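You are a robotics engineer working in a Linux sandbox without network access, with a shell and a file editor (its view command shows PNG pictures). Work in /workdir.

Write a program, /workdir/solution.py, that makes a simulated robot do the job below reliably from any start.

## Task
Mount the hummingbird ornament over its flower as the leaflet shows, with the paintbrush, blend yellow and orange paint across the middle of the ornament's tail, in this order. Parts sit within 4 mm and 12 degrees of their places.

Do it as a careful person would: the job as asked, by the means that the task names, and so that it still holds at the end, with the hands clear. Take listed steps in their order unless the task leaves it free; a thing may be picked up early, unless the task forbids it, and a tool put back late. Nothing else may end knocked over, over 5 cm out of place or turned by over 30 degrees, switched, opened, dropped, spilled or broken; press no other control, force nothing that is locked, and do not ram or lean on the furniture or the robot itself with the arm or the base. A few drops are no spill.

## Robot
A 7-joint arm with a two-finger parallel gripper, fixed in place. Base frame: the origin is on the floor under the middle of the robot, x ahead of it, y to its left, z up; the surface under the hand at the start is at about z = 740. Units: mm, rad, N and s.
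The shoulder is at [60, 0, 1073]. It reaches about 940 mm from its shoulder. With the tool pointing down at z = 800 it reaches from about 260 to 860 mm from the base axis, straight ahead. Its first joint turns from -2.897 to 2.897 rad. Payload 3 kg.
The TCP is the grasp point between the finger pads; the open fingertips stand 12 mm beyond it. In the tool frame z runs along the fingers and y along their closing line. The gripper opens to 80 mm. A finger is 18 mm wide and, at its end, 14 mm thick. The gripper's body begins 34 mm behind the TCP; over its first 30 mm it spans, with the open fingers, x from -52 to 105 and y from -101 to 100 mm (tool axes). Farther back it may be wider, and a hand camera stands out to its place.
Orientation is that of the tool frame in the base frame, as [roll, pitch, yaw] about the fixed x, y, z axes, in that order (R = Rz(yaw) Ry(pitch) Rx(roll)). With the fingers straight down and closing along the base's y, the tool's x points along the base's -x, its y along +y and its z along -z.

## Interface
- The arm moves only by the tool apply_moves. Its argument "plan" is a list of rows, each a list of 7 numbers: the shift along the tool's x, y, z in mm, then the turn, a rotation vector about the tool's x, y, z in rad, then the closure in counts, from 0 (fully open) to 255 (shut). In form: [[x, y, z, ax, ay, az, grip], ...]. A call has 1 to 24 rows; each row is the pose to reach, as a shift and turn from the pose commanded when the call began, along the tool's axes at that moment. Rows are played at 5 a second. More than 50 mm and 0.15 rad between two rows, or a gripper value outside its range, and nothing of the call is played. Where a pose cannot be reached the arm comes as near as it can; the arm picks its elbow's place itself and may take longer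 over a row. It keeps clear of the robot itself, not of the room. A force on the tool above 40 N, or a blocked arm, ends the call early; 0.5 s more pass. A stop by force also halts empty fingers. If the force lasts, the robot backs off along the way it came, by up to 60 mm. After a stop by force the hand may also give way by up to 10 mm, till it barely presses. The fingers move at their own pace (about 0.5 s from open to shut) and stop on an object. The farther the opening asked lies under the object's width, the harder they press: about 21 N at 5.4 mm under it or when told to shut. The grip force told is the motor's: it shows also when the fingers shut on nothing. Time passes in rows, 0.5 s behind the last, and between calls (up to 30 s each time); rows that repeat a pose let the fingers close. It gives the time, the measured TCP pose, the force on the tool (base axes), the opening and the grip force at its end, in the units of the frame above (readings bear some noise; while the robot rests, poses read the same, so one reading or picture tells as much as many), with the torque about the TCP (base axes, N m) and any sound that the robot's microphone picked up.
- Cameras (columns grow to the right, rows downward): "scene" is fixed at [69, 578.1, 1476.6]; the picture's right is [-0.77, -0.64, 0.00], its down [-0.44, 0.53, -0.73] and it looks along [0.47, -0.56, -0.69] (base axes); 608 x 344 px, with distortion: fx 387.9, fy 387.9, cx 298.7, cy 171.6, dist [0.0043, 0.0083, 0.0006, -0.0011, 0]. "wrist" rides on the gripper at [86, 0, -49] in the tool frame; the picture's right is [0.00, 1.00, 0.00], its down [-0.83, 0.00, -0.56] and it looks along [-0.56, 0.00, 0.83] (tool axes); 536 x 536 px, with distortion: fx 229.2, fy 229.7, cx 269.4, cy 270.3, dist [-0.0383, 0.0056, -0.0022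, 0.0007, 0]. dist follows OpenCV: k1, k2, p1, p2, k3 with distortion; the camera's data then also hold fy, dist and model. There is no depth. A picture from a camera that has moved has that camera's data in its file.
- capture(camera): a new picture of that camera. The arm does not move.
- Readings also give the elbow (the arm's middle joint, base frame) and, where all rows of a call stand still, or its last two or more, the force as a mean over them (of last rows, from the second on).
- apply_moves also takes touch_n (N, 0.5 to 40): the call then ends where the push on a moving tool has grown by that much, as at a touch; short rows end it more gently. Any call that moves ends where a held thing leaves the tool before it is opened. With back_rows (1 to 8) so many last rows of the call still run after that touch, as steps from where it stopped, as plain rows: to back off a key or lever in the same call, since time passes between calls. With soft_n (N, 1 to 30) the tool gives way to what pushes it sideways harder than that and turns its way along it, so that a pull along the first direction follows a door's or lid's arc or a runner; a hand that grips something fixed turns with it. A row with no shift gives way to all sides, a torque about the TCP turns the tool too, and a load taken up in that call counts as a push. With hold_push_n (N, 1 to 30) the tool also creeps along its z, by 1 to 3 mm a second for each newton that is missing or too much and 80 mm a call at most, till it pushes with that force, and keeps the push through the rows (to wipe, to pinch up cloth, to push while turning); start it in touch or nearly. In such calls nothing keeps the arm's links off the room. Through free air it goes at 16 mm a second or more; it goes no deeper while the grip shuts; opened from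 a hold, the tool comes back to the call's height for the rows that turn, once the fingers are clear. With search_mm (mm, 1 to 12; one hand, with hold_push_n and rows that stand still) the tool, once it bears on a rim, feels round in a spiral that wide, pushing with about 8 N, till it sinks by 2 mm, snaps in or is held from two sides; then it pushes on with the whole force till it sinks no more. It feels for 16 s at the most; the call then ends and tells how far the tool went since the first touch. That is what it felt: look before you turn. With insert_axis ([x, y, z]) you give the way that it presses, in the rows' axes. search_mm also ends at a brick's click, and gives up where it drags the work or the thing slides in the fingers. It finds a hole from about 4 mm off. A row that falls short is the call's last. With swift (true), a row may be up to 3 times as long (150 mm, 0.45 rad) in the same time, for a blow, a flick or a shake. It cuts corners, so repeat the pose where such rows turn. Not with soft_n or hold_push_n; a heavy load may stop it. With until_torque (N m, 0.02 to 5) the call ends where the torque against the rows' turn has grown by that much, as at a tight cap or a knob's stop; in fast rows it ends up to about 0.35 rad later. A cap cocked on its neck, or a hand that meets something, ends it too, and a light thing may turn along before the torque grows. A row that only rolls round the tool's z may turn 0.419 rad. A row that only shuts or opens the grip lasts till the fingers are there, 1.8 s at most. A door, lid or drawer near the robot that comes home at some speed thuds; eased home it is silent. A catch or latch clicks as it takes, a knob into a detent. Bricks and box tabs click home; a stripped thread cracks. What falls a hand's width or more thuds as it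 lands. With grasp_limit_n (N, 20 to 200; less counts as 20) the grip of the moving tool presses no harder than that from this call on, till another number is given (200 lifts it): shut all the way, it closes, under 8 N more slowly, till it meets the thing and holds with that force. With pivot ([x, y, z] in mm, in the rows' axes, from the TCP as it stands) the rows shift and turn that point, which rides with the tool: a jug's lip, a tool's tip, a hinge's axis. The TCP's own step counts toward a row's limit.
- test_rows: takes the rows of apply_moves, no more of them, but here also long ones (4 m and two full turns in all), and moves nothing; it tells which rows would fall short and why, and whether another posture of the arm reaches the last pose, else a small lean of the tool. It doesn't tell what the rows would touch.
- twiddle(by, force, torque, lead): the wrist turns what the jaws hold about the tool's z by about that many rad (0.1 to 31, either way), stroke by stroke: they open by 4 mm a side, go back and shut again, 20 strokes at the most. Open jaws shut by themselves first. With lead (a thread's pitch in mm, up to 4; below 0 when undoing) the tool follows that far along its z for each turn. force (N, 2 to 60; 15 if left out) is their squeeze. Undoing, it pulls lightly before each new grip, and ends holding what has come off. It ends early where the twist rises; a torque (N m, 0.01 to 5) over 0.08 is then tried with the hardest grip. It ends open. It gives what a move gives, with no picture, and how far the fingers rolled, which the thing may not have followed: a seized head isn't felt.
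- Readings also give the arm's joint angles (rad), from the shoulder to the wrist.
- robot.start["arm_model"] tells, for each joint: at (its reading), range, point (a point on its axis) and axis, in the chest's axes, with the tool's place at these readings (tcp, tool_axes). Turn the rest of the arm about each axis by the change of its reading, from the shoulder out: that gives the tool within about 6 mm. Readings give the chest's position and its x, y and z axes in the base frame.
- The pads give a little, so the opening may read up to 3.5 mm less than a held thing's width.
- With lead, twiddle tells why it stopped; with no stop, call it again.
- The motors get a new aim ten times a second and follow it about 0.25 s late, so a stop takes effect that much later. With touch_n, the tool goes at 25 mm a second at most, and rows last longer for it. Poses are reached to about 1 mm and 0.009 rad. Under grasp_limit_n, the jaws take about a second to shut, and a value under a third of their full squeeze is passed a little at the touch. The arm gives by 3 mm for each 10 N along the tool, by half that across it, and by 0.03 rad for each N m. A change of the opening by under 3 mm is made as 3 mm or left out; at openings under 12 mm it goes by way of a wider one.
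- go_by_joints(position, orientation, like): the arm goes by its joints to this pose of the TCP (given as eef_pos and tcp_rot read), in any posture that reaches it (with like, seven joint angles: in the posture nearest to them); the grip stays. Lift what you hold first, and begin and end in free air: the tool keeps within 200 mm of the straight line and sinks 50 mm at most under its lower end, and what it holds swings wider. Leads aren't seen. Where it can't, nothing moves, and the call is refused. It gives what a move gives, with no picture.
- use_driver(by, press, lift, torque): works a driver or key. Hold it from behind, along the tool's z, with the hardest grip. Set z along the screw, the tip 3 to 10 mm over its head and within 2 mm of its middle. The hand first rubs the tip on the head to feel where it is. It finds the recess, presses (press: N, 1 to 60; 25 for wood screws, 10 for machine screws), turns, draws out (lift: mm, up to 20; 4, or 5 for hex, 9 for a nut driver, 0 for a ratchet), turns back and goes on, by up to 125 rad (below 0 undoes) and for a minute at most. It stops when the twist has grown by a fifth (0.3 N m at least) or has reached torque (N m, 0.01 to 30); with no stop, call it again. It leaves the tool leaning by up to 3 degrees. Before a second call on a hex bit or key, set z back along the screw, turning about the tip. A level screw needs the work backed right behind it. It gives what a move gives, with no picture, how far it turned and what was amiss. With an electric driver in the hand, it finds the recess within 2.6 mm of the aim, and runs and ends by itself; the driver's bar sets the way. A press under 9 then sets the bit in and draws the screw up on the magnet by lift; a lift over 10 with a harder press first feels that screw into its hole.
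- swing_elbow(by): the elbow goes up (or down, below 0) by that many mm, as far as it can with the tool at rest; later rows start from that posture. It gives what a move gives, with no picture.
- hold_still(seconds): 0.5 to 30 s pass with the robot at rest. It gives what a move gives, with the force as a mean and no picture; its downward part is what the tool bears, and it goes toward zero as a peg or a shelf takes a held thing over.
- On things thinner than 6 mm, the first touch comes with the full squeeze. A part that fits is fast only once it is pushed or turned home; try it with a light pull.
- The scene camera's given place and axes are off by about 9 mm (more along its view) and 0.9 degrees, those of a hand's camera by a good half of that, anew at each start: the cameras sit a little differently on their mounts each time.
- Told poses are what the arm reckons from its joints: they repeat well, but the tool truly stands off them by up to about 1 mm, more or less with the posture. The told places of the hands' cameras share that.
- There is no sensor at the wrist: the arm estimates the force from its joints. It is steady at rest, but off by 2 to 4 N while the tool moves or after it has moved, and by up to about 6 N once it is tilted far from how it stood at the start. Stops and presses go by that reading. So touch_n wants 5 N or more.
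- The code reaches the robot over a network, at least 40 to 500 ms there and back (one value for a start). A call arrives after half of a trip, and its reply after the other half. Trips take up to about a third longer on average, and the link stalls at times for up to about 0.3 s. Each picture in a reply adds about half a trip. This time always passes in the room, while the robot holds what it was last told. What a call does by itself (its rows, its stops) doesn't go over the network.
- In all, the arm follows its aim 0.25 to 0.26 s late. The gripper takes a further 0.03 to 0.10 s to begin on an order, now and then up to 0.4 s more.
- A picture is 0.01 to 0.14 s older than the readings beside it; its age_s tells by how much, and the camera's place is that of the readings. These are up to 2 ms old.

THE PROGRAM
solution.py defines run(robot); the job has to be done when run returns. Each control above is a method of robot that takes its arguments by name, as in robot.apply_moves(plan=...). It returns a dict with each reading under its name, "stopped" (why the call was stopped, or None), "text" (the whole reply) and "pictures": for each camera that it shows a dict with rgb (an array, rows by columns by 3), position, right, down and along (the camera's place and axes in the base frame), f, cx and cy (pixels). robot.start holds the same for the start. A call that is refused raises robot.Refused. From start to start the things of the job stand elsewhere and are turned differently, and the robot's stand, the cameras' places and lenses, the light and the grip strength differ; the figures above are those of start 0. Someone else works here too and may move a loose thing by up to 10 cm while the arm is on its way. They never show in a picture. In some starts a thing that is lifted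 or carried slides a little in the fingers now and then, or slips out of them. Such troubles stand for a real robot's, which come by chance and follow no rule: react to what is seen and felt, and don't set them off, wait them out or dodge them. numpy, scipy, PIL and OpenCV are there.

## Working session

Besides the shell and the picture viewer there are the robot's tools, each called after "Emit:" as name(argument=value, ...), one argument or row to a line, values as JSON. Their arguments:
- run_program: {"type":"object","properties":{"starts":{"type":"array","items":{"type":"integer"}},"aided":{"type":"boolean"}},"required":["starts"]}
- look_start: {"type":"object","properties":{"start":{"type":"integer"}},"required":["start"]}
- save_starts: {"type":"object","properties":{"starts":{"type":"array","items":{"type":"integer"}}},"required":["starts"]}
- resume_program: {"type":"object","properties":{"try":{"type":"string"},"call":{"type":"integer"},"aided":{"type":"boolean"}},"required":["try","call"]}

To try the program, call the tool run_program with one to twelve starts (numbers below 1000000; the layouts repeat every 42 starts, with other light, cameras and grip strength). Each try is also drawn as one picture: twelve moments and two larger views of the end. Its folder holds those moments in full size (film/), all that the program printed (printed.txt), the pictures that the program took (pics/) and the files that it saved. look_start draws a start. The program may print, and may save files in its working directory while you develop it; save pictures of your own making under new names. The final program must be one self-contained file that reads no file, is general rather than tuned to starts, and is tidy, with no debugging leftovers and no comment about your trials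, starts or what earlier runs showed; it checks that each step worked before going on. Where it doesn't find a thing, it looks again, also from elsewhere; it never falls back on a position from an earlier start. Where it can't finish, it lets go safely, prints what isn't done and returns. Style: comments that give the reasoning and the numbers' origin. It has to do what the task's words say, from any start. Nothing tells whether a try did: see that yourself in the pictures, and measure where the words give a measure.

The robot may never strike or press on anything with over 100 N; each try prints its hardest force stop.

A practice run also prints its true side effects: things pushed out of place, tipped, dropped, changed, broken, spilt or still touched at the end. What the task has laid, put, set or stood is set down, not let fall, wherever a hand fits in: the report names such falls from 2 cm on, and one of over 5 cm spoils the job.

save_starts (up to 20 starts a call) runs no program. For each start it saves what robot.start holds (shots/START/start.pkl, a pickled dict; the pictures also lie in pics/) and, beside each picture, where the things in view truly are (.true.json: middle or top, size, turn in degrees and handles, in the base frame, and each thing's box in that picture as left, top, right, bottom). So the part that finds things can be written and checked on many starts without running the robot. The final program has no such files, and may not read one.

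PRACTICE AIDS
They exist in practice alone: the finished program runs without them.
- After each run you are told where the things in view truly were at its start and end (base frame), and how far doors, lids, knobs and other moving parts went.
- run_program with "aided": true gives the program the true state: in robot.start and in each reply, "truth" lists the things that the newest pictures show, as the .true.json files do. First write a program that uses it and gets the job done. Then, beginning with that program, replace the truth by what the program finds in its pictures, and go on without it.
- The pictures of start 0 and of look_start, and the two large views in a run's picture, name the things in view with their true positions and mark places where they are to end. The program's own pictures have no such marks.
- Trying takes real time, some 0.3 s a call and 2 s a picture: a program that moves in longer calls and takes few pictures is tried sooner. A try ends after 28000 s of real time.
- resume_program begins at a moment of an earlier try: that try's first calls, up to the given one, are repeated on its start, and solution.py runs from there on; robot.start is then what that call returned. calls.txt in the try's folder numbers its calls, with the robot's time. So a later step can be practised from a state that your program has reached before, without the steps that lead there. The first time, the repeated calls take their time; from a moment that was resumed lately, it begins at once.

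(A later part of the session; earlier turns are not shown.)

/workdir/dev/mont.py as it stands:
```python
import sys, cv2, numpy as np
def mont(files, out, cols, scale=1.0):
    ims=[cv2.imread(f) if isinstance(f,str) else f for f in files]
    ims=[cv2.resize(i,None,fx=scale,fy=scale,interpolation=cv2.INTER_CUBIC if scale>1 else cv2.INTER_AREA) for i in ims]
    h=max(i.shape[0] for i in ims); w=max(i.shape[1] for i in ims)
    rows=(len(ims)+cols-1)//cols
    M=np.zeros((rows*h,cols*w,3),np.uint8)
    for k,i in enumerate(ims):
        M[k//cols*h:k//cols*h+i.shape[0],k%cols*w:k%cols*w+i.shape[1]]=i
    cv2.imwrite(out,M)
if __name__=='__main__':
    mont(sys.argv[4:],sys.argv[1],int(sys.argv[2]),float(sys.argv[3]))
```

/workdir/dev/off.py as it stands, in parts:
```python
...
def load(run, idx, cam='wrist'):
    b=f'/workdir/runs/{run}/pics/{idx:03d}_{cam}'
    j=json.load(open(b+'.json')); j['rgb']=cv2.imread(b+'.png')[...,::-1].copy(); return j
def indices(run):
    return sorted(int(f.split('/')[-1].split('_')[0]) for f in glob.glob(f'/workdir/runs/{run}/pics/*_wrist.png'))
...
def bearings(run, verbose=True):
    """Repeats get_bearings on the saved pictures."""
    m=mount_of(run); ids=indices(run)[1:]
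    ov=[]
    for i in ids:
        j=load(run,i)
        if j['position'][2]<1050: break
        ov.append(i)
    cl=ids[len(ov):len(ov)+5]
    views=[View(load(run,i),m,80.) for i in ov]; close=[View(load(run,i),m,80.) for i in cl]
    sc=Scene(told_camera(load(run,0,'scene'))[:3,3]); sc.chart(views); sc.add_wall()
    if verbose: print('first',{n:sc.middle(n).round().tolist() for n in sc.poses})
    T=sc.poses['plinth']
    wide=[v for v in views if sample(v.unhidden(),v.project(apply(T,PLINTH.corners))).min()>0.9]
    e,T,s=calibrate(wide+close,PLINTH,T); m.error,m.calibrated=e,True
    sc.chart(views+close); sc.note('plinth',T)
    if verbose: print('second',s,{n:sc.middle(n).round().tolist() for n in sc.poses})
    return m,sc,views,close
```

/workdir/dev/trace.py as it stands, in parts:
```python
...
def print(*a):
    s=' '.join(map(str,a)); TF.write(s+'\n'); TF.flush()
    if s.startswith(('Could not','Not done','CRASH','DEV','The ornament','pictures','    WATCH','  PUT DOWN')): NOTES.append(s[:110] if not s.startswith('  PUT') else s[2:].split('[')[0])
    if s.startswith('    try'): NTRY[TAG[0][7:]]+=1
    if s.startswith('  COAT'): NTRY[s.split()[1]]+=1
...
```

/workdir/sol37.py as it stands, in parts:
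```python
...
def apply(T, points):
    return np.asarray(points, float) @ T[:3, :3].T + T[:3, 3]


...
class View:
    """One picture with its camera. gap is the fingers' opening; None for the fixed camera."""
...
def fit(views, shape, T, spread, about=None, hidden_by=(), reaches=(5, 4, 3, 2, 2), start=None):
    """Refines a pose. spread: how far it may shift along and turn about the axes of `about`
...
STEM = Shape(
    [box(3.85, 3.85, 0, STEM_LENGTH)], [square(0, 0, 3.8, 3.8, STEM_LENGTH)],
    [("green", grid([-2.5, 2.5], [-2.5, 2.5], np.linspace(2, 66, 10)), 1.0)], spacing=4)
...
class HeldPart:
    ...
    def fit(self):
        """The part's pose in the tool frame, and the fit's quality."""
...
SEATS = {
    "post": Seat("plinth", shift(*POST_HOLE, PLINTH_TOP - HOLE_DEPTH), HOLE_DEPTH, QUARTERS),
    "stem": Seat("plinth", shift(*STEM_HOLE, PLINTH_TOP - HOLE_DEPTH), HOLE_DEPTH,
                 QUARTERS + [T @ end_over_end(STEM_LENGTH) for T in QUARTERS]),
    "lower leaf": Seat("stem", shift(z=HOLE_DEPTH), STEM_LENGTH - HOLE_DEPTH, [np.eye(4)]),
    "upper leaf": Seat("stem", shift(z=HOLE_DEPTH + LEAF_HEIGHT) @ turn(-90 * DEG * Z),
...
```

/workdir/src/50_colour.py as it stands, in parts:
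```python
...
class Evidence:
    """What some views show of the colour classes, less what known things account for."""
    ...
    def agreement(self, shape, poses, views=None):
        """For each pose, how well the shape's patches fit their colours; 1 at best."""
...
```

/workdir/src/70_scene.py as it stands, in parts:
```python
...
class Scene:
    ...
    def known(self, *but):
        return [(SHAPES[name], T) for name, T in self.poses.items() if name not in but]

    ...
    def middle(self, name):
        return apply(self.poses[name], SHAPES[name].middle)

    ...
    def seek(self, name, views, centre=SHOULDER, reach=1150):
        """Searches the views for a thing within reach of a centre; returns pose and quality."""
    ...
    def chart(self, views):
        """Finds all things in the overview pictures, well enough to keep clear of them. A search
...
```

View /tmp/m.png

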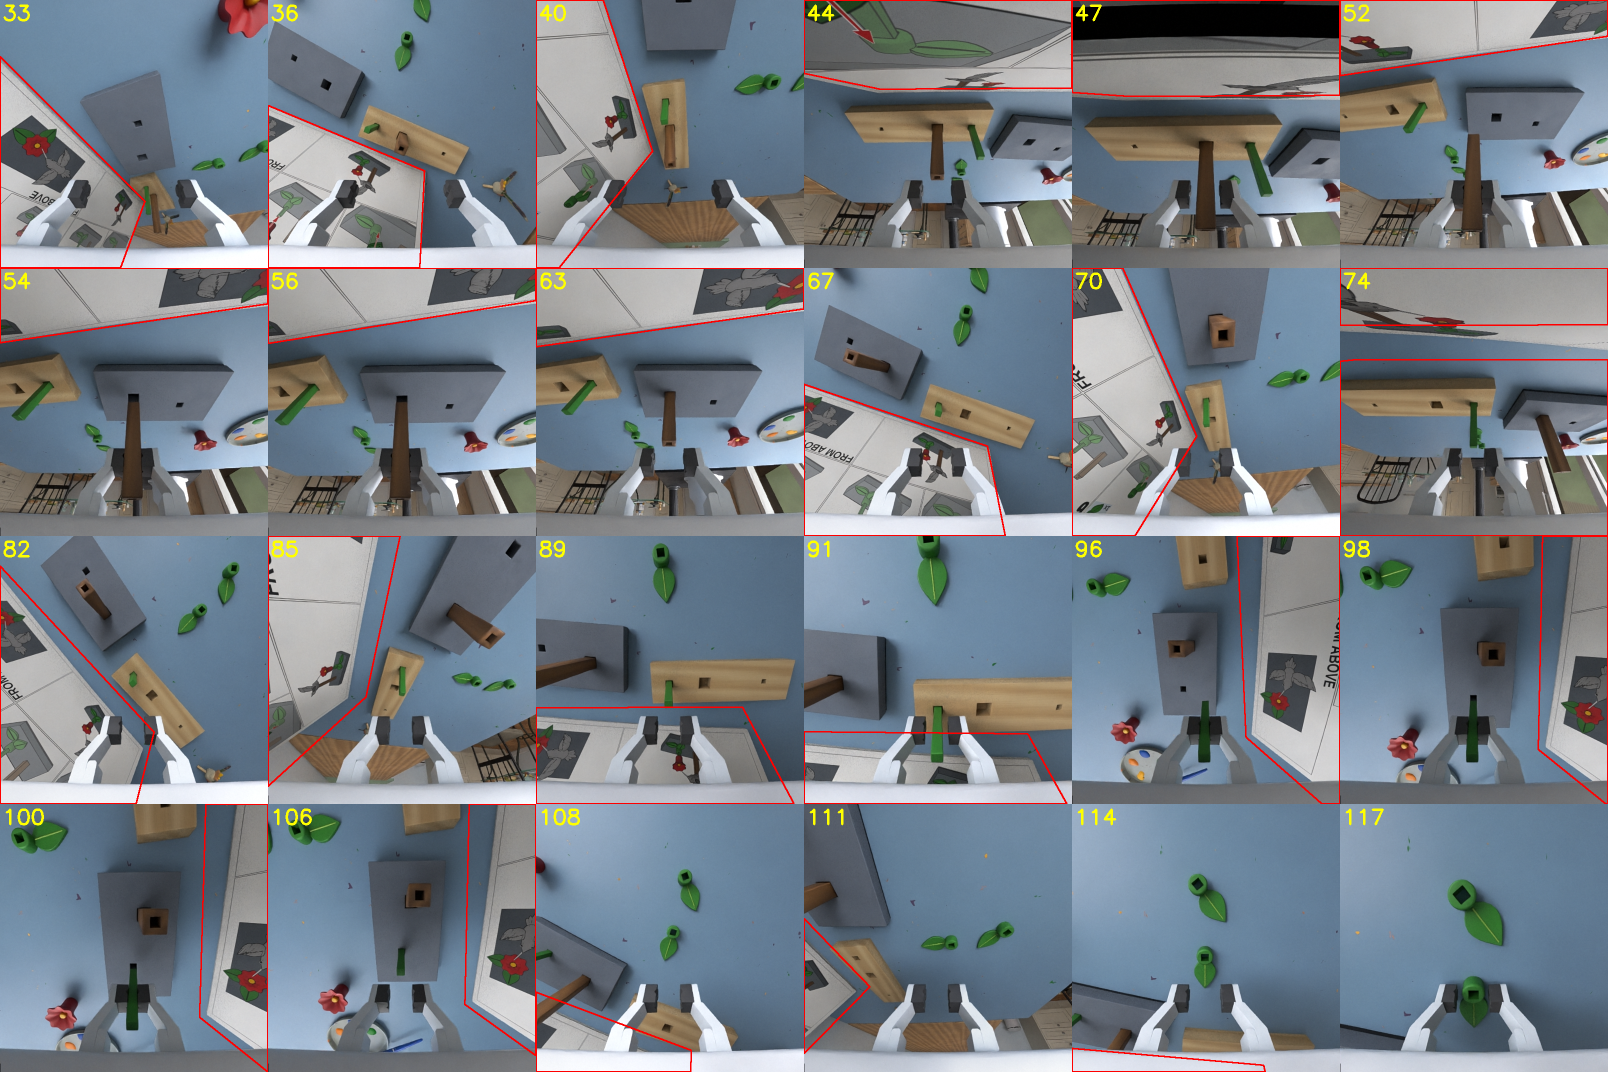

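Emit:
run_program(
  starts=[2105,2101,2107,2112,2118,2123,2128,2133],
)

```text
start 2105: the program ran to its end; ended at 651 s after 297 calls; force stops 0; side effects: none; picture: runs/038_start2105/film.png
truly, at the start (base frame, mm): slate plinth middle [597.0, 56.0, 750.0], turned -97.0 degrees; oak post middle [640.0, 245.0, 789.0], turned -90.0 degrees; flower stem middle [640.0, 195.0, 778.0], turned -90.0 degrees; clay leaf middle [421.0, 189.0, 746.0], turned 45.0 degrees; clay leaf middle [504.0, 191.0, 746.0], turned 6.0 degrees; clay flower middle [471.0, -39.0, 755.0], turned 169.0 degrees; hummingbird ornament middle [662.0, 478.0, 758.0], turned 60.0 degrees; paintbrush middle [519.0, -195.0, 754.0], turned -155.0 degrees; drying block middle [640.0, 270.0, 749.0], turned -90.0 degrees; leaflet middle [784.0, 108.0, 873.0], turned -90.0 degrees
truly, at the end (base frame, mm): slate plinth middle [598.0, 56.0, 750.0], turned -97.0 degrees; oak post middle [606.0, 90.0, 789.0], turned -97.0 degrees; clay leaf middle [565.0, 29.0, 778.0], turned 173.0 degrees; clay leaf middle [584.0, 5.0, 766.0], turned -97.0 degrees; clay flower middle [586.0, 26.0, 815.0], turned 173.0 degrees; hummingbird ornament middle [608.0, 82.0, 849.0], turned -97.0 degrees; paintbrush middle [520.0, -199.0, 745.0], turned -150.0 degrees; leaflet middle [784.0, 108.0, 873.0], turned -90.0 degrees; paint dish middle [467.0, -151.0, 745.0], turned 13.0 degrees; drying block middle [640.0, 270.0, 749.0], turned -90.0 degrees; brush rest middle [570.0, -280.0, 750.0], turned 0.0 degrees
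The ornament is mounted and its tail painted.

start 2101: the program ran to its end; ended at 621 s after 269 calls; force stops 0; side effects: none; picture: runs/038_start2101/film.png
truly, at the start (base frame, mm): slate plinth middle [508.0, 260.0, 750.0], turned -38.0 degrees; oak post middle [537.0, 600.0, 789.0], turned -42.0 degrees; flower stem middle [574.0, 566.0, 778.0], turned -42.0 degrees; clay leaf middle [513.0, 478.0, 746.0], turned -165.0 degrees; clay leaf middle [551.0, 411.0, 746.0], turned 18.0 degrees; clay flower middle [321.0, 254.0, 755.0], turned 140.0 degrees; hummingbird ornament middle [323.0, 662.0, 758.0], turned 178.0 degrees; paintbrush middle [725.0, 204.0, 754.0], turned 174.0 degrees; paint dish middle [748.0, 253.0, 745.0], turned 42.0 degrees
truly, at the end (base frame, mm): slate plinth middle [508.0, 260.0, 750.0], turned -38.0 degrees; oak post middle [484.0, 285.0, 789.0], turned 142.0 degrees; clay leaf middle [544.0, 222.0, 766.0], turned -38.0 degrees; clay leaf middle [515.0, 218.0, 778.0], turned -128.0 degrees; clay flower middle [527.0, 234.0, 815.0], turned 52.0 degrees; hummingbird ornament middle [492.0, 283.0, 849.0], turned -38.0 degrees; paintbrush middle [725.0, 204.0, 754.0], turned 174.0 degrees; paint dish middle [748.0, 259.0, 745.0], turned 41.0 degrees
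The ornament is mounted and its tail painted.

start 2107: the program ran to its end; ended at 704 s after 274 calls; force stops 0; side effects: none; picture: runs/038_start2107/film.png
truly, at the start (base frame, mm): slate plinth middle [657.0, 83.0, 750.0], turned 82.0 degrees; oak post middle [738.0, 325.0, 789.0], turned -76.0 degrees; flower stem middle [750.0, 276.0, 778.0], turned -76.0 degrees; clay leaf middle [454.0, 453.0, 746.0], turned -43.0 degrees; clay leaf middle [628.0, 268.0, 746.0], turned 128.0 degrees; clay flower middle [431.0, 160.0, 755.0], turned -85.0 degrees; hummingbird ornament middle [711.0, 456.0, 773.0], turned 29.0 degrees; paintbrush middle [522.0, 67.0, 745.0], turned 76.0 degrees; drying block middle [732.0, 349.0, 749.0], turned -76.0 degrees
truly, at the end (base frame, mm): slate plinth middle [657.0, 83.0, 750.0], turned 82.0 degrees; oak post middle [648.0, 49.0, 789.0], turned 172.0 degrees; clay leaf middle [672.0, 132.0, 766.0], turned 83.0 degrees; clay leaf middle [690.0, 109.0, 778.0], turned -8.0 degrees; clay flower middle [670.0, 112.0, 815.0], turned -98.0 degrees; hummingbird ornament middle [647.0, 57.0, 849.0], turned 82.0 degrees; paintbrush middle [517.0, 49.0, 745.0], turned 76.0 degrees; paint dish middle [649.0, -105.0, 745.0], turned -9.0 degrees; leaflet middle [879.0, 0.0, 873.0], turned -79.0 degrees; drying block middle [731.0, 349.0, 749.0], turned -77.0 degrees; brush rest middle [620.0, -230.0, 750.0], turned 0.0 degrees
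The ornament is mounted and its tail painted.

start 2112: the program ran to its end; ended at 670 s after 248 calls; force stops 0; side effects: none; picture: runs/038_start2112/film.png
truly, at the start (base frame, mm): slate plinth middle [658.0, 145.0, 750.0], turned -85.0 degrees; oak post middle [644.0, 376.0, 789.0], turned -99.0 degrees; flower stem middle [636.0, 326.0, 778.0], turned -99.0 degrees; clay leaf middle [439.0, 416.0, 746.0], turned -27.0 degrees; clay leaf middle [553.0, 49.0, 746.0], turned 110.0 degrees; clay flower middle [529.0, 211.0, 755.0], turned -50.0 degrees; hummingbird ornament middle [676.0, 500.0, 771.0], turned -136.0 degrees; paintbrush middle [555.0, -105.0, 753.0], turned -82.0 degrees
truly, at the end (base frame, mm): slate plinth middle [658.0, 145.0, 750.0], turned -85.0 degrees; oak post middle [660.0, 181.0, 789.0], turned -85.0 degrees; flower stem middle [690.0, 78.0, 764.0], turned -178.0 degrees; clay leaf middle [439.0, 416.0, 746.0], turned -27.0 degrees; clay leaf middle [555.0, 52.0, 746.0], turned 85.0 degrees; clay flower middle [529.0, 211.0, 755.0], turned -50.0 degrees; hummingbird ornament middle [676.0, 500.0, 771.0], turned -136.0 degrees; paintbrush middle [555.0, -105.0, 753.0], turned -82.0 degrees; leaflet middle [857.0, 125.0, 873.0], turned -85.0 degrees; paint dish middle [553.0, -82.0, 745.0], turned 7.0 degrees; drying block middle [648.0, 400.0, 749.0], turned -99.0 degrees; brush rest middle [620.0, -180.0, 750.0], turned 0.0 degrees
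Could not mount the stem: the arm was stopped on its way.
Could not mount the stem: the fingers did not close on the stem.
Could not mount the stem: the fingers did not close on the stem.
Could not mount the stem: the stem is not where it was.
Could not mount the stem: the stem is not where it was.
Could not mount the stem: the fingers did not close on the stem.
Could not mount the stem: the fingers did not close on the stem.
Could not mount the stem: the stem is not where it was.
Could not mount the stem: the hand cannot get at the stem.
Could not mount the stem: the stem is not where it was.
Not done: mount the stem; mount the lower leaf; mount the upper leaf; mount the flower; mount the bird; paint the tail yellow; paint the tail orange; check the ornament

start 2118: the program ran to its end; ended at 703 s after 332 calls; force stops 0; side effects: none; picture: runs/038_start2118/film.png
truly, at the start (base frame, mm): slate plinth middle [482.0, 146.0, 750.0], turned -43.0 degrees; oak post middle [732.0, 337.0, 789.0], turned -79.0 degrees; flower stem middle [742.0, 288.0, 778.0], turned -79.0 degrees; clay leaf middle [415.0, 311.0, 746.0], turned -13.0 degrees; clay leaf middle [772.0, 171.0, 746.0], turned -177.0 degrees; clay flower middle [565.0, 284.0, 755.0], turned 166.0 degrees; hummingbird ornament middle [564.0, 437.0, 758.0], turned 150.0 degrees; paintbrush middle [476.0, -178.0, 745.0], turned -107.0 degrees; brush rest middle [620.0, -180.0, 750.0], turned 0.0 degrees
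truly, at the end (base frame, mm): slate plinth middle [407.0, 183.0, 750.0], turned -41.0 degrees; oak post middle [384.0, 210.0, 789.0], turned 49.0 degrees; clay leaf middle [441.0, 143.0, 766.0], turned -42.0 degrees; clay leaf middle [411.0, 141.0, 778.0], turned -131.0 degrees; clay flower middle [424.0, 157.0, 815.0], turned -131.0 degrees; hummingbird ornament middle [391.0, 207.0, 849.0], turned -41.0 degrees; paintbrush middle [476.0, -179.0, 745.0], turned -107.0 degrees
Could not find the things: the hand camera could not be calibrated.
Could not mount the upper leaf: the arm was stopped on its way.
The ornament is mounted and its tail painted.

start 2123: the program ran to its end; ended at 1005 s after 469 calls; force stops 0; side effects: none; picture: runs/038_start2123/film.png
truly, at the start (base frame, mm): slate plinth middle [459.0, 82.0, 750.0], turned 49.0 degrees; oak post middle [657.0, 292.0, 789.0], turned -70.0 degrees; flower stem middle [674.0, 245.0, 778.0], turned -70.0 degrees; clay leaf middle [436.0, 328.0, 746.0], turned 158.0 degrees; clay leaf middle [519.0, 290.0, 746.0], turned 30.0 degrees; clay flower middle [652.0, -26.0, 755.0], turned 113.0 degrees; hummingbird ornament middle [632.0, 90.0, 758.0], turned 142.0 degrees; paintbrush middle [455.0, -83.0, 745.0], turned -143.0 degrees; brush rest middle [570.0, -280.0, 750.0], turned 0.0 degrees; paint dish middle [657.0, -156.0, 745.0], turned 0.0 degrees
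truly, at the end (base frame, mm): slate plinth middle [459.0, 82.0, 750.0], turned 49.0 degrees; oak post middle [432.0, 59.0, 789.0], turned -41.0 degrees; clay leaf middle [501.0, 86.0, 778.0], turned -41.0 degrees; clay leaf middle [499.0, 116.0, 766.0], turned 48.0 degrees; clay flower middle [486.0, 100.0, 815.0], turned 49.0 degrees; hummingbird ornament middle [436.0, 66.0, 849.0], turned 49.0 degrees; paintbrush middle [455.0, -83.0, 745.0], turned -144.0 degrees; paint dish middle [657.0, -152.0, 745.0], turned 0.0 degrees
Could not mount the upper leaf: the upper leaf is not where it was.
Could not mount the flower: the flower does not sit in its place.
The ornament is mounted and its tail painted.

start 2128: the program ran to its end; ended at 1876 s after 931 calls; force stops 0; side effects: none; picture: runs/038_start2128/film.png
truly, at the start (base frame, mm): slate plinth middle [424.0, 98.0, 750.0], turned -89.0 degrees; oak post middle [630.0, 209.0, 789.0], turned -92.0 degrees; flower stem middle [629.0, 159.0, 778.0], turned -92.0 degrees; clay leaf middle [654.0, -28.0, 746.0], turned -42.0 degrees; clay leaf middle [521.0, 132.0, 746.0], turned 51.0 degrees; clay flower middle [458.0, 331.0, 755.0], turned 37.0 degrees; hummingbird ornament middle [559.0, 488.0, 758.0], turned 53.0 degrees; paintbrush middle [517.0, -252.0, 746.0], turned 141.0 degrees; paint dish middle [498.0, -125.0, 745.0], turned 31.0 degrees; brush rest middle [553.0, -302.0, 750.0], turned 5.0 degrees; drying block middle [631.0, 234.0, 749.0], turned -92.0 degrees
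truly, at the end (base frame, mm): slate plinth middle [328.0, 95.0, 750.0], turned -86.0 degrees; oak post middle [330.0, 130.0, 789.0], turned -85.0 degrees; flower stem middle [322.0, 63.0, 778.0], turned -86.0 degrees; clay leaf middle [654.0, -28.0, 746.0], turned -42.0 degrees; clay leaf middle [326.0, 449.0, 746.0], turned 0.0 degrees; clay flower middle [458.0, 331.0, 755.0], turned 37.0 degrees; hummingbird ornament middle [559.0, 488.0, 758.0], turned 53.0 degrees; paintbrush middle [517.0, -252.0, 746.0], turned 141.0 degrees; paint dish middle [498.0, -125.0, 745.0], turned 31.0 degrees
Could not find the things: the hand camera could not be calibrated.
Could not mount the lower leaf: the lower leaf cannot be held as it has to be.
Could not mount the lower leaf: the lower leaf cannot be held as it has to be.
Could not mount the lower leaf: the lower leaf cannot be held as it has to be.
Could not mount the lower leaf: the lower leaf cannot be held as it has to be.
Could not mount the lower leaf: the lower leaf cannot be held as it has to be.
Could not mount the lower leaf: the lower leaf cannot be held as it has to be.
Could not mount the lower leaf: the lower leaf cannot be held as it has to be.
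Could not mount the lower leaf: the lower leaf cannot be held as it has to be.
Could not mount the lower leaf: the lower leaf cannot be held as it has to be.
Could not mount the lower leaf: the lower leaf cannot be held as it has to be.
Not done: mount the lower leaf; mount the upper leaf; mount the flower; mount the bird; paint the tail yellow; paint the tail orange; check the ornament

start 2133: the program ran to its end; ended at 1058 s after 449 calls; force stops 0; side effects: none; picture: runs/038_start2133/film.png
truly, at the start (base frame, mm): slate plinth middle [702.0, 52.0, 750.0], turned -22.0 degrees; oak post middle [723.0, 220.0, 789.0], turned -104.0 degrees; flower stem middle [711.0, 171.0, 778.0], turned -104.0 degrees; clay leaf middle [507.0, 267.0, 746.0], turned 48.0 degrees; clay leaf middle [522.0, 31.0, 746.0], turned 172.0 degrees; clay flower middle [687.0, 414.0, 755.0], turned 123.0 degrees; hummingbird ornament middle [810.0, 409.0, 758.0], turned -110.0 degrees; paintbrush middle [624.0, -69.0, 745.0], turned 161.0 degrees
truly, at the end (base frame, mm): slate plinth middle [702.0, 52.0, 750.0], turned -22.0 degrees; oak post middle [671.0, 70.0, 789.0], turned -22.0 degrees; clay leaf middle [720.0, 14.0, 778.0], turned -112.0 degrees; clay leaf middle [747.0, 26.0, 766.0], turned -22.0 degrees; clay flower middle [727.0, 33.0, 815.0], turned 158.0 degrees; hummingbird ornament middle [679.0, 69.0, 849.0], turned -22.0 degrees; paintbrush middle [626.0, -61.0, 745.0], turned 161.0 degrees; paint dish middle [569.0, -140.0, 745.0], turned -32.0 degrees; drying block middle [725.0, 243.0, 749.0], turned -100.0 degrees; leaflet middle [962.0, 129.0, 873.0], turned -86.0 degrees; brush rest middle [670.0, -280.0, 750.0], turned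 0.0 degrees
Could not paint the tail yellow: no free way for the arm.
Could not paint the tail yellow: no free way for the arm.
Could not paint the tail yellow: no free way for the arm.
Could not paint the tail yellow: no free way for the arm.
Could not paint the tail orange: the brush cannot get there as it is held.
Could not put the brush back: the brush cannot be put back as it is held.
The ornament is mounted and its tail painted.
```

```bash
cd /workdir; awk '{printf "%s:%s%s ",$1,$2,substr($4,1,1)}' runs/038_start2112/calls.txt; cat src/72_grasps.py
```

```text
1:3.8a 2:4.0c 3:5.9a 4:6.1c 5:8.5a 6:8.7c 7:11.5a 8:13.6g 9:13.8c 10:18.5a 11:18.6c 12:21.5a 13:21.7c 14:24.1a 15:24.3c 16:28.1a 17:28.3c 18:39.3a 19:39.5c 20:41.4a 21:41.6c 22:45.4a 23:45.6c 24:49.4a 25:49.6c 26:52.2a 27:52.4c 28:80.5a 29:80.7c 30:84.4a 31:86.4g 32:86.6c 33:91.6a 34:93.3a 35:93.5c 36:97.6a 37:97.8c 38:99.2a 39:101.9a 40:105.3a 41:105.5c 42:107.9a 43:108.1c 44:110.2a 45:110.3c 46:115.5a 47:117.8a 48:118.9a 49:121.6a 50:121.8c 51:125.8a 52:126.0c 53:129.7a 54:129.9c 55:135.8a 56:139.7a 57:139.9c 58:143.9a 59:144.1c 60:145.7a 61:148.4a 62:153.5a 63:155.2h 64:158.3a 65:158.5c 66:161.8a 67:162.0c 68:169.2a 69:171.1g 70:171.2c 71:177.8a 72:178.1c 73:179.9a 74:180.2c 75:182.6a 76:182.8c 77:185.7a 78:185.9c 79:188.3a 80:188.5c 81:192.3a 82:192.5c 83:194.9a 84:195.1c 85:197.6a 86:197.8c 87:200.6a 88:200.8c 89:225.8a 90:226.0c 91:230.2a 92:230.3c 93:238.1a 94:238.3c 95:244.3a 96:250.1a 97:252.0a 98:252.2c 99:256.4a 100:256.6c 101:258.2a 102:259.3a 103:262.2a 104:263.9h 105:266.0a 106:268.9a 107:269.1c 108:273.3a 109:273.5c 110:280.8a 111:282.1a 112:282.3c 113:286.1a 114:289.7a 115:291.5g 116:291.7c 117:295.9a 118:296.1c 119:297.7a 120:299.2a 121:301.9a 122:303.6h 123:306.5a 124:306.7c 125:310.4a 126:310.6c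 127:317.4a 128:317.5c 129:348.5a 130:354.4a 131:359.9a 132:361.8a 133:362.0c 134:363.9h 135:369.8a 136:372.9a 137:373.1c 138:377.0a 139:377.2c 140:384.1a 141:385.8g 142:386.0c 143:393.0a 144:393.2c 145:394.8a 146:395.0c 147:397.4a 148:397.6c 149:400.4a 150:400.6c 151:403.1a 152:403.3c 153:405.8a 154:405.9c 155:408.4a 156:408.6c 157:411.0a 158:411.2c 159:415.1a 160:415.2c 161:441.3a 162:441.5c 163:445.5a 164:445.7c 165:449.5a 166:455.2a 167:459.5a 168:459.7c 169:461.6h 170:466.4a 171:466.6c 172:470.1a 173:470.3c 174:475.9a 175:478.6a 176:478.8c 177:482.8a 178:483.0c 179:484.4a 180:485.5a 181:488.2a 182:489.9h 183:492.6a 184:492.9c 185:496.5a 186:496.7c 187:503.9a 188:504.1c 189:510.5a 190:510.6c 191:512.5a 192:512.6c 193:515.1a 194:515.2c 195:518.1a 196:518.2c 197:523.9a 198:524.8a 199:525.0c 200:527.8a 201:528.0c 202:551.9a 203:552.1c 204:555.7a 205:555.9c 206:563.4a 207:563.6c 208:568.8a 209:574.4a 210:574.6c 211:578.9a 212:579.1c 213:580.7a 214:581.8a 215:584.7a 216:586.4h 217:590.5a 218:590.7c 219:594.3a 220:594.4c 221:601.0a 222:601.2c 223:607.2a 224:610.3a 225:610.5c 226:612.3h 227:614.4a 228:616.7a 229:616.9c 230:620.3a 231:620.5c 232:627.2a 233:627.4c 234:631.8h 235:633.5a 236:633.7c 237:637.6a 238:637.8c 239:644.3a 240:644.5c 241:649.2a 242:654.8a 243:659.9a 244:660.1c 245:662.0h 246:667.7a 247:669.8a 248:669.9c 

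# ---------------------------------------------------------------------------------------------
# How each part may be held, and where it goes
# ---------------------------------------------------------------------------------------------

# tool: the tool's pose in the part's frame, once the fingers are shut.
Grasp = collections.namedtuple("Grasp", "tool width opening cost skew", defaults=[0.0])
MOVING_ONLY = 3.0   # grasps of this cost are not firm enough for mounting
APPROACH = 45.0     # the hand comes in, and leaves, along its fingers over this length
EMPTY = 1.2         # the opening reads less than this on nothing; a wing is 3 mm thick
GRIP_FORCE = 25.0   # more than the jaws give; asking for a limit makes them close gently


def entry(grasp):
    """The tool's pose in the part's frame before the fingers shut."""
    return grasp.tool @ shift(z=3) @ turn(grasp.skew * X) @ shift(z=-3)


def grasps_at(shape, centre, closing, width, cost=0.0, depths=(0, 4), depth_cost=0.04):
    """All ways to pinch a shape at one spot: from all round the closing line, with the camera
    on either side, and with the spot some depths out from the TCP towards the fingertips."""
    found = []
    opening = max(width + 12, 18)
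    fingers = finger_boxes(opening) + finger_boxes(width + 6)
    start = np.cross(closing, X if abs(unit(closing)[0]) < 0.7 else Y)
    for side, roll, depth in itertools.product((1, -1), range(0, 360, 10), depths):
        tool = frame(centre, start, side * np.asarray(closing)) @ turn(roll * DEG * Y) @ shift(z=-depth)
        points = apply(inverse(tool), shape.cloud)
        room = box_distance(fingers, points)
        if (box_distance(HAND_BOXES, points) > 3 and room > 0.5
                and all(box_distance(fingers[:4], points + back * Z) > 1 for back in (12, 24, 36))):
            extra = depth_cost * (depth - depths[0]) + 0.2 * max(0, 1.5 - room)
            found.append(Grasp(tool, width, opening, cost + extra))
    return found


def bird_grasps():
    """Best is a wing near its root, where it is broad and a push on the peg has little lever, and
    so that no finger hides the peg from the camera. Head, tail and peg serve to move the bird,
    where it lies so that no wing can be had."""
    def normal(plate):
        return np.linalg.svd(plate - plate.mean(0))[2][2]

    tail = np.array(TAIL)[:, :3]
    found = (grasps_at(BIRD, (20, 0, 31), Y, 19, MOVING_ONLY, (3, 6))
             + grasps_at(BIRD, tail.mean(0), normal(tail), 3, MOVING_ONLY, (2, 7))
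             + grasps_at(BIRD, tail.mean(0), Y, 21, MOVING_ONLY + 0.5, (2, 7))
             + [g for d in (X, Y) for g in grasps_at(BIRD, 7 * Z, d, 5, MOVING_ONLY, (4, 8))])
    for wing, out in itertools.product(np.array([RIGHT_WING, LEFT_WING])[..., :3], (0.35, 0.55)):
        spot = (1 - out) * wing[[1, 6]].mean(0) + out * wing[[3, 4, 5]].mean(0)
        for grasp in grasps_at(BIRD, spot, normal(wing), 3, (out - 0.35) / 2, (0, 4, 9)):
            sight = np.linspace(HAND_CAMERA, inverse(grasp.tool)[:3, 3], 50)
            found.append(grasp._replace(cost=grasp.cost + (box_distance(finger_boxes(3), sight) < 2)))
    return found


def brush_grasps():
    """For painting it is held near its middle, with the bristles in the camera's view. Only the
    handle's line of contact with the pads keeps it from pivoting, so that should be long.
    Leaning away from the camera, it needs less tilt of the hand, and has room to pivot."""
    found, along = [], np.linspace(-15, 15, 61)[:, None] * X
    for x, lean, depth, side in itertools.product((10, 22, -2, -14, 34, 46, 56, 64, -30, -46, -62, -76),
                                                  (0, 10, 15, 20, 30, -15, -30), range(3, 13), (math.pi, 0)):
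        tool = shift(x) @ turn((math.pi - lean * DEG) * Y) @ turn(side * Z) @ shift(z=-depth)
        contact = apply(inverse(tool), along + x * X)
        length = 0.5 * np.sum((np.abs(contact[:, 0]) < 9) & (contact[:, 2] < 11))
        off_view = angle_between(apply(inverse(tool), BRUSH_TIP) - HAND_CAMERA, HAND_CAMERA_AXIS)
        firm = side and lean >= 0 and -14 <= x <= 22 and length > 8 and off_view < 42 * DEG
        if firm or (depth in (4, 7, 9, 10, 11) and lean % 15 == 0):
            width = np.interp(x, (-89, 10, 52), (5, 10, 8.4))
            cost = abs(x - 10) / 80 + (19 - length) / 20 + 0.04 * depth + abs(lean - 25) / 35
            cost += 0 if firm else MOVING_ONLY
            found += [Grasp(turn(roll * DEG * X) @ tool, width, width + 9, cost + abs(roll) / 25)
                      for roll in (0, -6, 6, -12, 12)]
    return found


@functools.cache
def grasps_of(shape):
    """Post and stem are held as low as leaves their top in the camera's view. The greater depths
    are for parts that lie on the table. The widths are the openings read when holding each part."""
    level = [np.array([math.cos(a), math.sin(a), 0]) for a in np.arange(8) * math.pi / 8]
    if shape is POST:
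        return [g for d in (X, Y) for z, cost in [(68, 0), (78, 0.2)]
                for g in grasps_at(shape, z * Z, d, 14, cost, (0, 7, 10, 13))]
    if shape is STEM:
        return [g for d in (X, Y) for z, cost in [(46, 0), (56, 0.2), (22, 0), (12, 0.2)]
                for g in grasps_at(shape, z * Z, d, 8, cost, (0, 9.5, 13, 17))]
    if shape is LEAF:
        # Along the leaf, one finger stands over the blade, which then cannot droop. A leaf on its
        # edge is taken by the faces with the hole.
        return (grasps_at(shape, 8 * Z, Y, 16, 0.1, (5.5, 7.5, 9.5, 12), 0.15)
                + grasps_at(shape, 9 * Z, X, 16, 0, (8, 9.5, 11), 0.15)
                + grasps_at(shape, 5 * Z, Y, 16, MOVING_ONLY, (7, 10, 13))
                + grasps_at(shape, 6.5 * Z, Z, 13, MOVING_ONLY, (7, 10, 13)))
    if shape is FLOWER:
        return ([g for d in level[1::2] for g in grasps_at(shape, 27 * Z, d, 42, 0, (0, 3, 6))]
                + [g for d in level for g in grasps_at(shape, 6 * Z, d, 20, 0.5, (6, 9))])
    return bird_grasps() if shape is BIRD else brush_grasps()


@functools.cache
def makeshift_grasps_of(shape):
    """Grasps for tight places: on the flower's rim wherever its petals point, and on wing or tail
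    coming in askew, so that the closing fingers turn the bird straight."""
    if shape is FLOWER:
        return [g for a in np.arange(0, 180, 7.5) * DEG
                for g in grasps_at(shape, 27 * Z, (math.cos(a), math.sin(a), 0), 44, MOVING_ONLY, (3, 9))]
    found = []
    for grasp, angle in itertools.product(grasps_of(shape), (-24, -12, 12, 24)):
        if grasp.width == 3:
            skewed = grasp._replace(opening=24, skew=angle * DEG,
                                    cost=MOVING_ONLY + grasp.cost + abs(angle) / 20)
            points, hand = apply(inverse(entry(skewed)), shape.cloud), HAND_BOXES + finger_boxes(24)
            if all(box_distance(hand, points + back * Z) > 1 for back in (0, 15, 30)):
                found.append(skewed)
    return found


def fits_over_table(T, grasp):
    return T[2, 2] < 0.1 and height_of(HAND_BOXES, T) > 4 and height_of(finger_boxes(grasp.opening), T) > 0.7


def pose_cost(T, grasp, points, margin=2.0):
    """The cost of gripping or letting go at this tool pose; inf if the hand cannot."""
    if not fits_over_table(T, grasp) or posture(shift(z=60) @ T) is None:
        return math.inf
    least, worst = math.inf, 0.0
    for back in (0, 15, 30, APPROACH):
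        there = T @ shift(z=-back)
        room = clearance(there, grasp.opening, points, table_under_fingers=False)
        if room < margin + 2 * (back == APPROACH):
            return math.inf
        least, worst = min(least, room), max(worst, strain(there))
    return worst + 0.5 * angle_between(T[:3, 2], -Z) ** 2 + 0.06 * max(0.0, 7 - least)


# holder: what it goes into or onto. place: its seat in the holder's frame, as the leaflet shows.
# travel: how far it slides from the first contact to the seat. turns: what leaves it the same.
Seat = collections.namedtuple("Seat", "holder place travel turns")
HOLE_DEPTH, FLOWER_SOCKET, POST_SOCKET = 16.0, 12.0, 17.5
QUARTERS = [turn(k * 90 * DEG * Z) for k in range(4)]
SEATS = {
    "post": Seat("plinth", shift(*POST_HOLE, PLINTH_TOP - HOLE_DEPTH), HOLE_DEPTH, QUARTERS),
    "stem": Seat("plinth", shift(*STEM_HOLE, PLINTH_TOP - HOLE_DEPTH), HOLE_DEPTH,
                 QUARTERS + [T @ end_over_end(STEM_LENGTH) for T in QUARTERS]),
    "lower leaf": Seat("stem", shift(z=HOLE_DEPTH), STEM_LENGTH - HOLE_DEPTH, [np.eye(4)]),
    "upper leaf": Seat("stem", shift(z=HOLE_DEPTH + LEAF_HEIGHT) @ turn(-90 * DEG * Z),
                       STEM_LENGTH - HOLE_DEPTH - LEAF_HEIGHT, [np.eye(4)]),
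    "flower": Seat("stem", shift(z=STEM_LENGTH - FLOWER_SOCKET), FLOWER_SOCKET,
                   [turn(k * 45 * DEG * Z) for k in range(8)]),
    "bird": Seat("post", shift(z=POST_LENGTH - POST_SOCKET), POST_SOCKET, [np.eye(4)]),
}
```

View /workdir/runs/038_start2112/film.png

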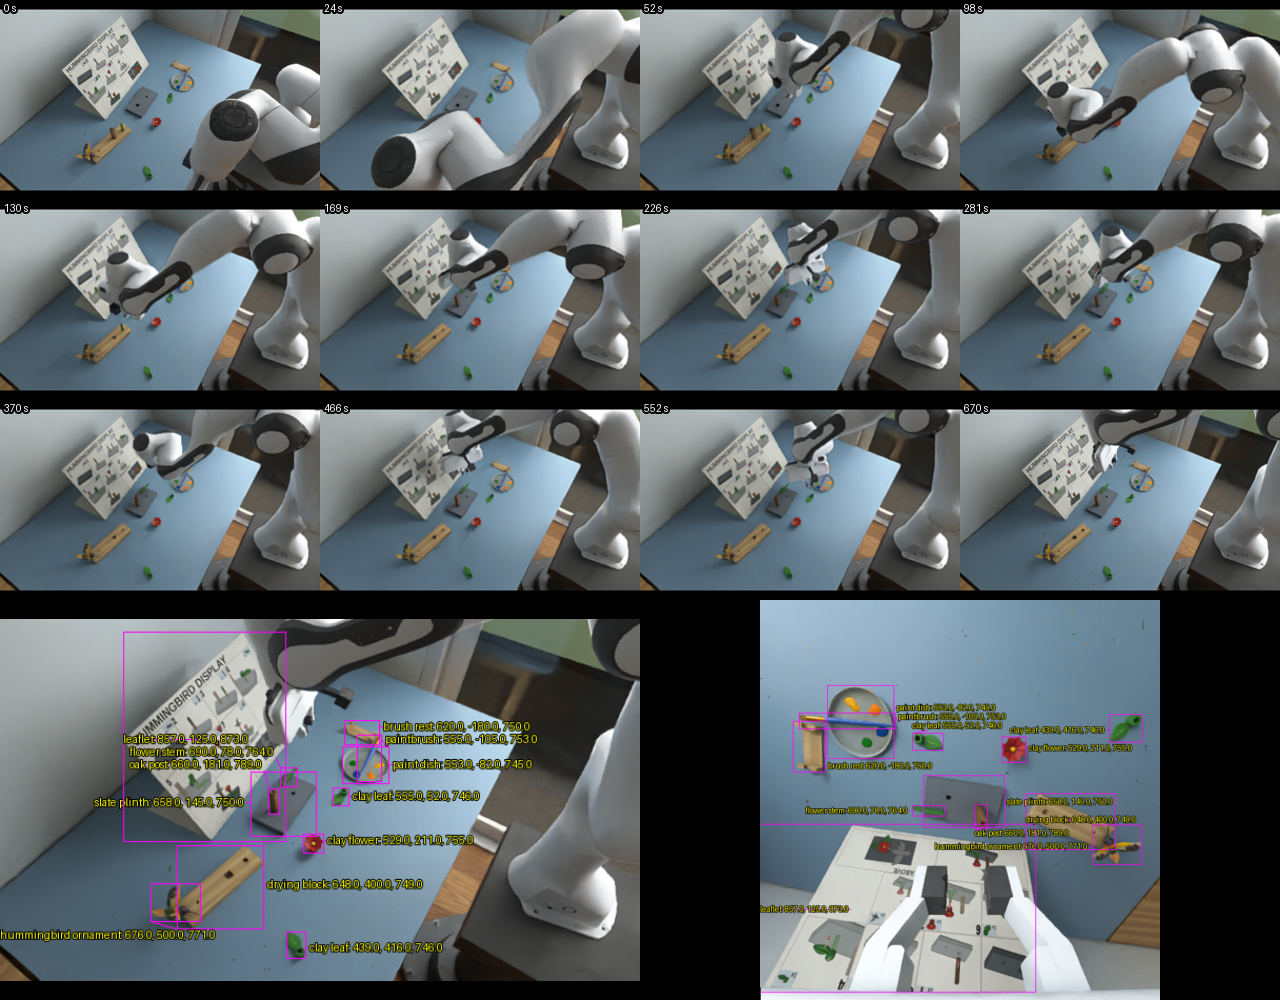

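```bash
cd /workdir/dev && cat > sheet.py <<'E'
"""sheet.py RUN lo hi [cols scale] -> /tmp/m.png; close pictures only unless 'all'"""
from off import *
from mont import mont
run=sys.argv[1]; lo,hi=int(sys.argv[2]),int(sys.argv[3]); cols=int(sys.argv[4]) if len(sys.argv)>4 else 6; sc=float(sys.argv[5]) if len(sys.argv)>5 else 0.5
ims=[]
for i in indices(run):
    if lo<=i<=hi:
        j=load(run,i); p=np.array(j['position']); a=np.array(j['along'])
        print(i,p.round().tolist(),(p+a*(750-p[2])/a[2])[:2].round().tolist(),end='; ')
        if p[2]>1080 and 'all' not in sys.argv: continue
        im=j['rgb'][...,::-1].copy(); cv2.putText(im,str(i),(5,40),0,1.4,(0,255,255),3); ims.append(im)
mont(ims[:cols*4],'/tmp/m.png',cols,sc)
E
python sheet.py 038_start2112 68 200
```

```text
69 [638.0, 212.0, 911.0] [639.0, 349.0]; 73 [738.0, 308.0, 868.0] [625.0, 328.0]; 75 [729.0, 311.0, 824.0] [658.0, 323.0]; 83 [644.0, 78.0, 907.0] [688.0, 114.0]; 85 [722.0, 11.0, 905.0] [697.0, 139.0]; 89 [594.0, 159.0, 909.0] [720.0, 115.0]; 91 [420.0, 141.0, 1213.0] [495.0, 169.0]; 94 [431.0, 66.0, 1154.0] [500.0, 78.0]; 96 [415.0, -128.0, 1154.0] [484.0, -153.0]; 98 [635.0, -101.0, 1120.0] [804.0, -132.0]; 100 [564.0, -292.0, 1121.0] [713.0, -376.0]; 103 [636.0, 103.0, 1118.0] [806.0, 128.0]; 105 [565.0, 291.0, 1122.0] [713.0, 376.0]; 107 [434.0, 444.0, 1121.0] [545.0, 578.0]; 109 [349.0, 242.0, 1154.0] [402.0, 289.0]; 112 [533.0, 52.0, 903.0] [558.0, 40.0]; 114 [477.0, -36.0, 864.0] [537.0, 39.0]; 117 [521.0, 152.0, 869.0] [555.0, 60.0]; 122 [536.0, 30.0, 887.0] [562.0, 40.0]; 124 [547.0, 8.0, 850.0] [565.0, 15.0]; 132 [535.0, 26.0, 925.0] [555.0, 50.0]; 134 [617.0, -41.0, 887.0] [549.0, 52.0]; 138 [589.0, 88.0, 887.0] [703.0, 71.0]; 142 [604.0, 84.0, 873.0] [563.0, 46.0]; 145 [590.0, 98.0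, 831.0] [563.0, 73.0]; 151 [535.0, 69.0, 913.0] [557.0, 51.0]; 153 [452.0, 12.0, 875.0] [550.0, 49.0]; 156 [574.0, 132.0, 888.0] [561.0, 53.0]; 162 [659.0, 95.0, 909.0] [696.0, 52.0]; 167 [541.0, 48.0, 934.0] [574.0, 51.0]; 169 [648.0, -42.0, 894.0] [699.0, 68.0]; 172 [630.0, 151.0, 896.0] [700.0, 52.0]; 175 [444.0, 44.0, 1214.0] [526.0, 52.0]; 177 [436.0, -32.0, 1153.0] [505.0, -40.0]; 179 [369.0, -217.0, 1153.0] [428.0, -255.0]; 181 [589.0, -245.0, 1120.0] [745.0, -317.0]; 183 [640.0, -50.0, 1121.0] [813.0, -67.0]; 185 [622.0, 150.0, 1120.0] [788.0, 195.0]; 187 [538.0, 334.0, 1122.0] [678.0, 432.0]; 189 [394.0, 477.0, 1120.0] [496.0, 619.0]; 192 [404.0, 159.0, 1153.0] [468.0, 190.0]; 195 [530.0, 25.0, 904.0] [552.0, 41.0]; 197 [566.0, -82.0, 846.0] [554.0, 30.0]; 
```

View /tmp/m.png

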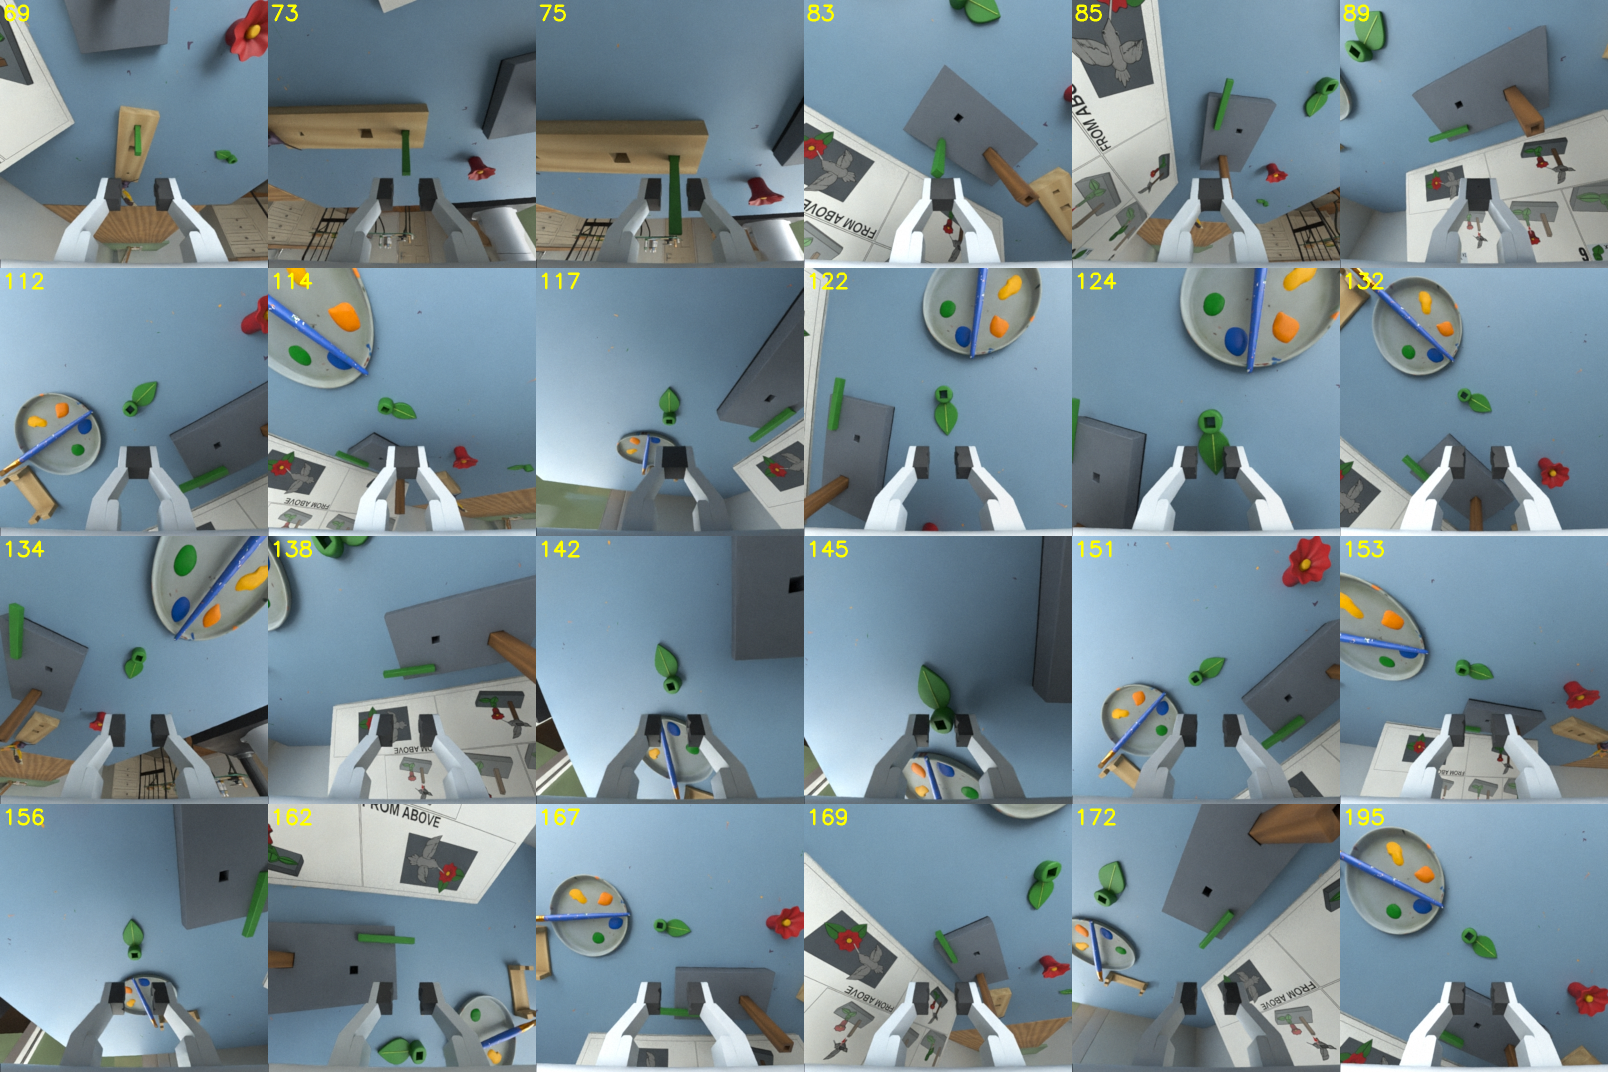

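```bash
cd /workdir/dev && cat > z1.py <<'E'
from off import *
import pickle
run='038_start2112'
m,sc,views,close=bearings(run)
sc.poses['post']=sc.poses['plinth']@SEATS['post'].place; sc.mounted=['post']; del sc.poses['stem']
pickle.dump((m,sc.poses,sc.table,sc.fixtures),open('/tmp/2112.pkl','wb'))
def parts(shape,T,vs,known):
    ev=Evidence(vs,known); T2,s=fit(vs,shape,T,np.zeros(6)+1e-3,hidden_by=known,reaches=(2,))
    return 'support %.2f agree %.2f'%(s,ev.agreement(shape,T,vs))
V=lambda ids,g=0.:[View(load(run,i),m,g) for i in ids]
for ids in [(83,),(83,85),(83,85,89),(85,89),(91,94,96,98,100,103,105,107,109)]:
    vs=V(ids); T,q=sc.seek('stem',vs,*((np.array([680,110,740.]),200) if len(ids)<4 else ()))
    print(ids,apply(T,STEM.middle).round(),T[:3,2].round(2),round(q,2),parts(STEM,T,vs[:4],sc.known()))
keep=dict(sc.poses)
sc.chart(vs); print({n:sc.middle(n).round().tolist() for n in sc.poses})
vs=V((112,114,117)); T,q=sc.seek('stem',vs,np.array([555,50,745.]),200); print(apply(T,STEM.middle).round(),T[:3,2].round(2),round(q,2),parts(STEM,T,vs,sc.known('stem')))
E
python z1.py
```

```text
first {'leaflet': [858.0, 128.0, 872.0], 'plinth': [655.0, 145.0, 750.0], 'block': [645.0, 398.0, 749.0], 'post': [641.0, 373.0, 789.0], 'stem': [633.0, 324.0, 778.0], 'dish': [552.0, -76.0, 744.0], 'rest': [618.0, -177.0, 750.0], 'brush': [553.0, -111.0, 749.0], 'flower': [524.0, 213.0, 755.0], 'lower leaf': [437.0, 415.0, 746.0], 'upper leaf': [552.0, 58.0, 746.0], 'bird': [672.0, 497.0, 781.0]}
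second 0.8639407322980481 {'leaflet': [859.0, 125.0, 872.0], 'plinth': [659.0, 145.0, 750.0], 'block': [648.0, 400.0, 749.0], 'post': [645.0, 375.0, 789.0], 'stem': [637.0, 325.0, 778.0], 'dish': [554.0, -81.0, 744.0], 'rest': [618.0, -181.0, 750.0], 'brush': [555.0, -106.0, 752.0], 'flower': [530.0, 210.0, 755.0], 'lower leaf': [555.0, 48.0, 746.0], 'upper leaf': [440.0, 415.0, 746.0], 'bird': [670.0, 494.0, 781.0]}
(83,) [699. 122. 774.] [0. 0. 1.] 0.69 support 0.38 agree 0.99
(83, 85) [691. 115. 789.] [-0.07 -0.12  0.99] 0.5 support 0.35 agree 0.66
(83, 85, 89) [691.  86. 763.] [-0.03  1.    0.  ] 0.5 support 0.43 agree 0.55
(85, 89) [691.  78. 763.] [-0.03  1.    0.  ] 0.91 support 0.82 agree 0.99
(91, 94, 96, 98, 100, 103, 105, 107, 109) [691.  78. 763.] [-0.04  1.    0.  ] 0.89 support 0.86 agree 0.90
{'post': [661.0, 180.0, 789.0], 'plinth': [659.0, 145.0, 750.0], 'leaflet': [859.0, 125.0, 872.0], 'block': [648.0, 400.0, 749.0], 'stem': [558.0, 40.0, 733.0], 'dish': [554.0, -82.0, 744.0], 'rest': [620.0, -180.0, 750.0], 'brush': [555.0, -107.0, 752.0], 'flower': [530.0, 210.0, 755.0], 'lower leaf': [439.0, 416.0, 746.0], 'upper leaf': [693.0, 82.0, 773.0], 'bird': [675.0, 498.0, 771.0]}
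[561.  36. 733.] [-0.27  0.12  0.96] 0.63 support 0.40 agree 0.84
```

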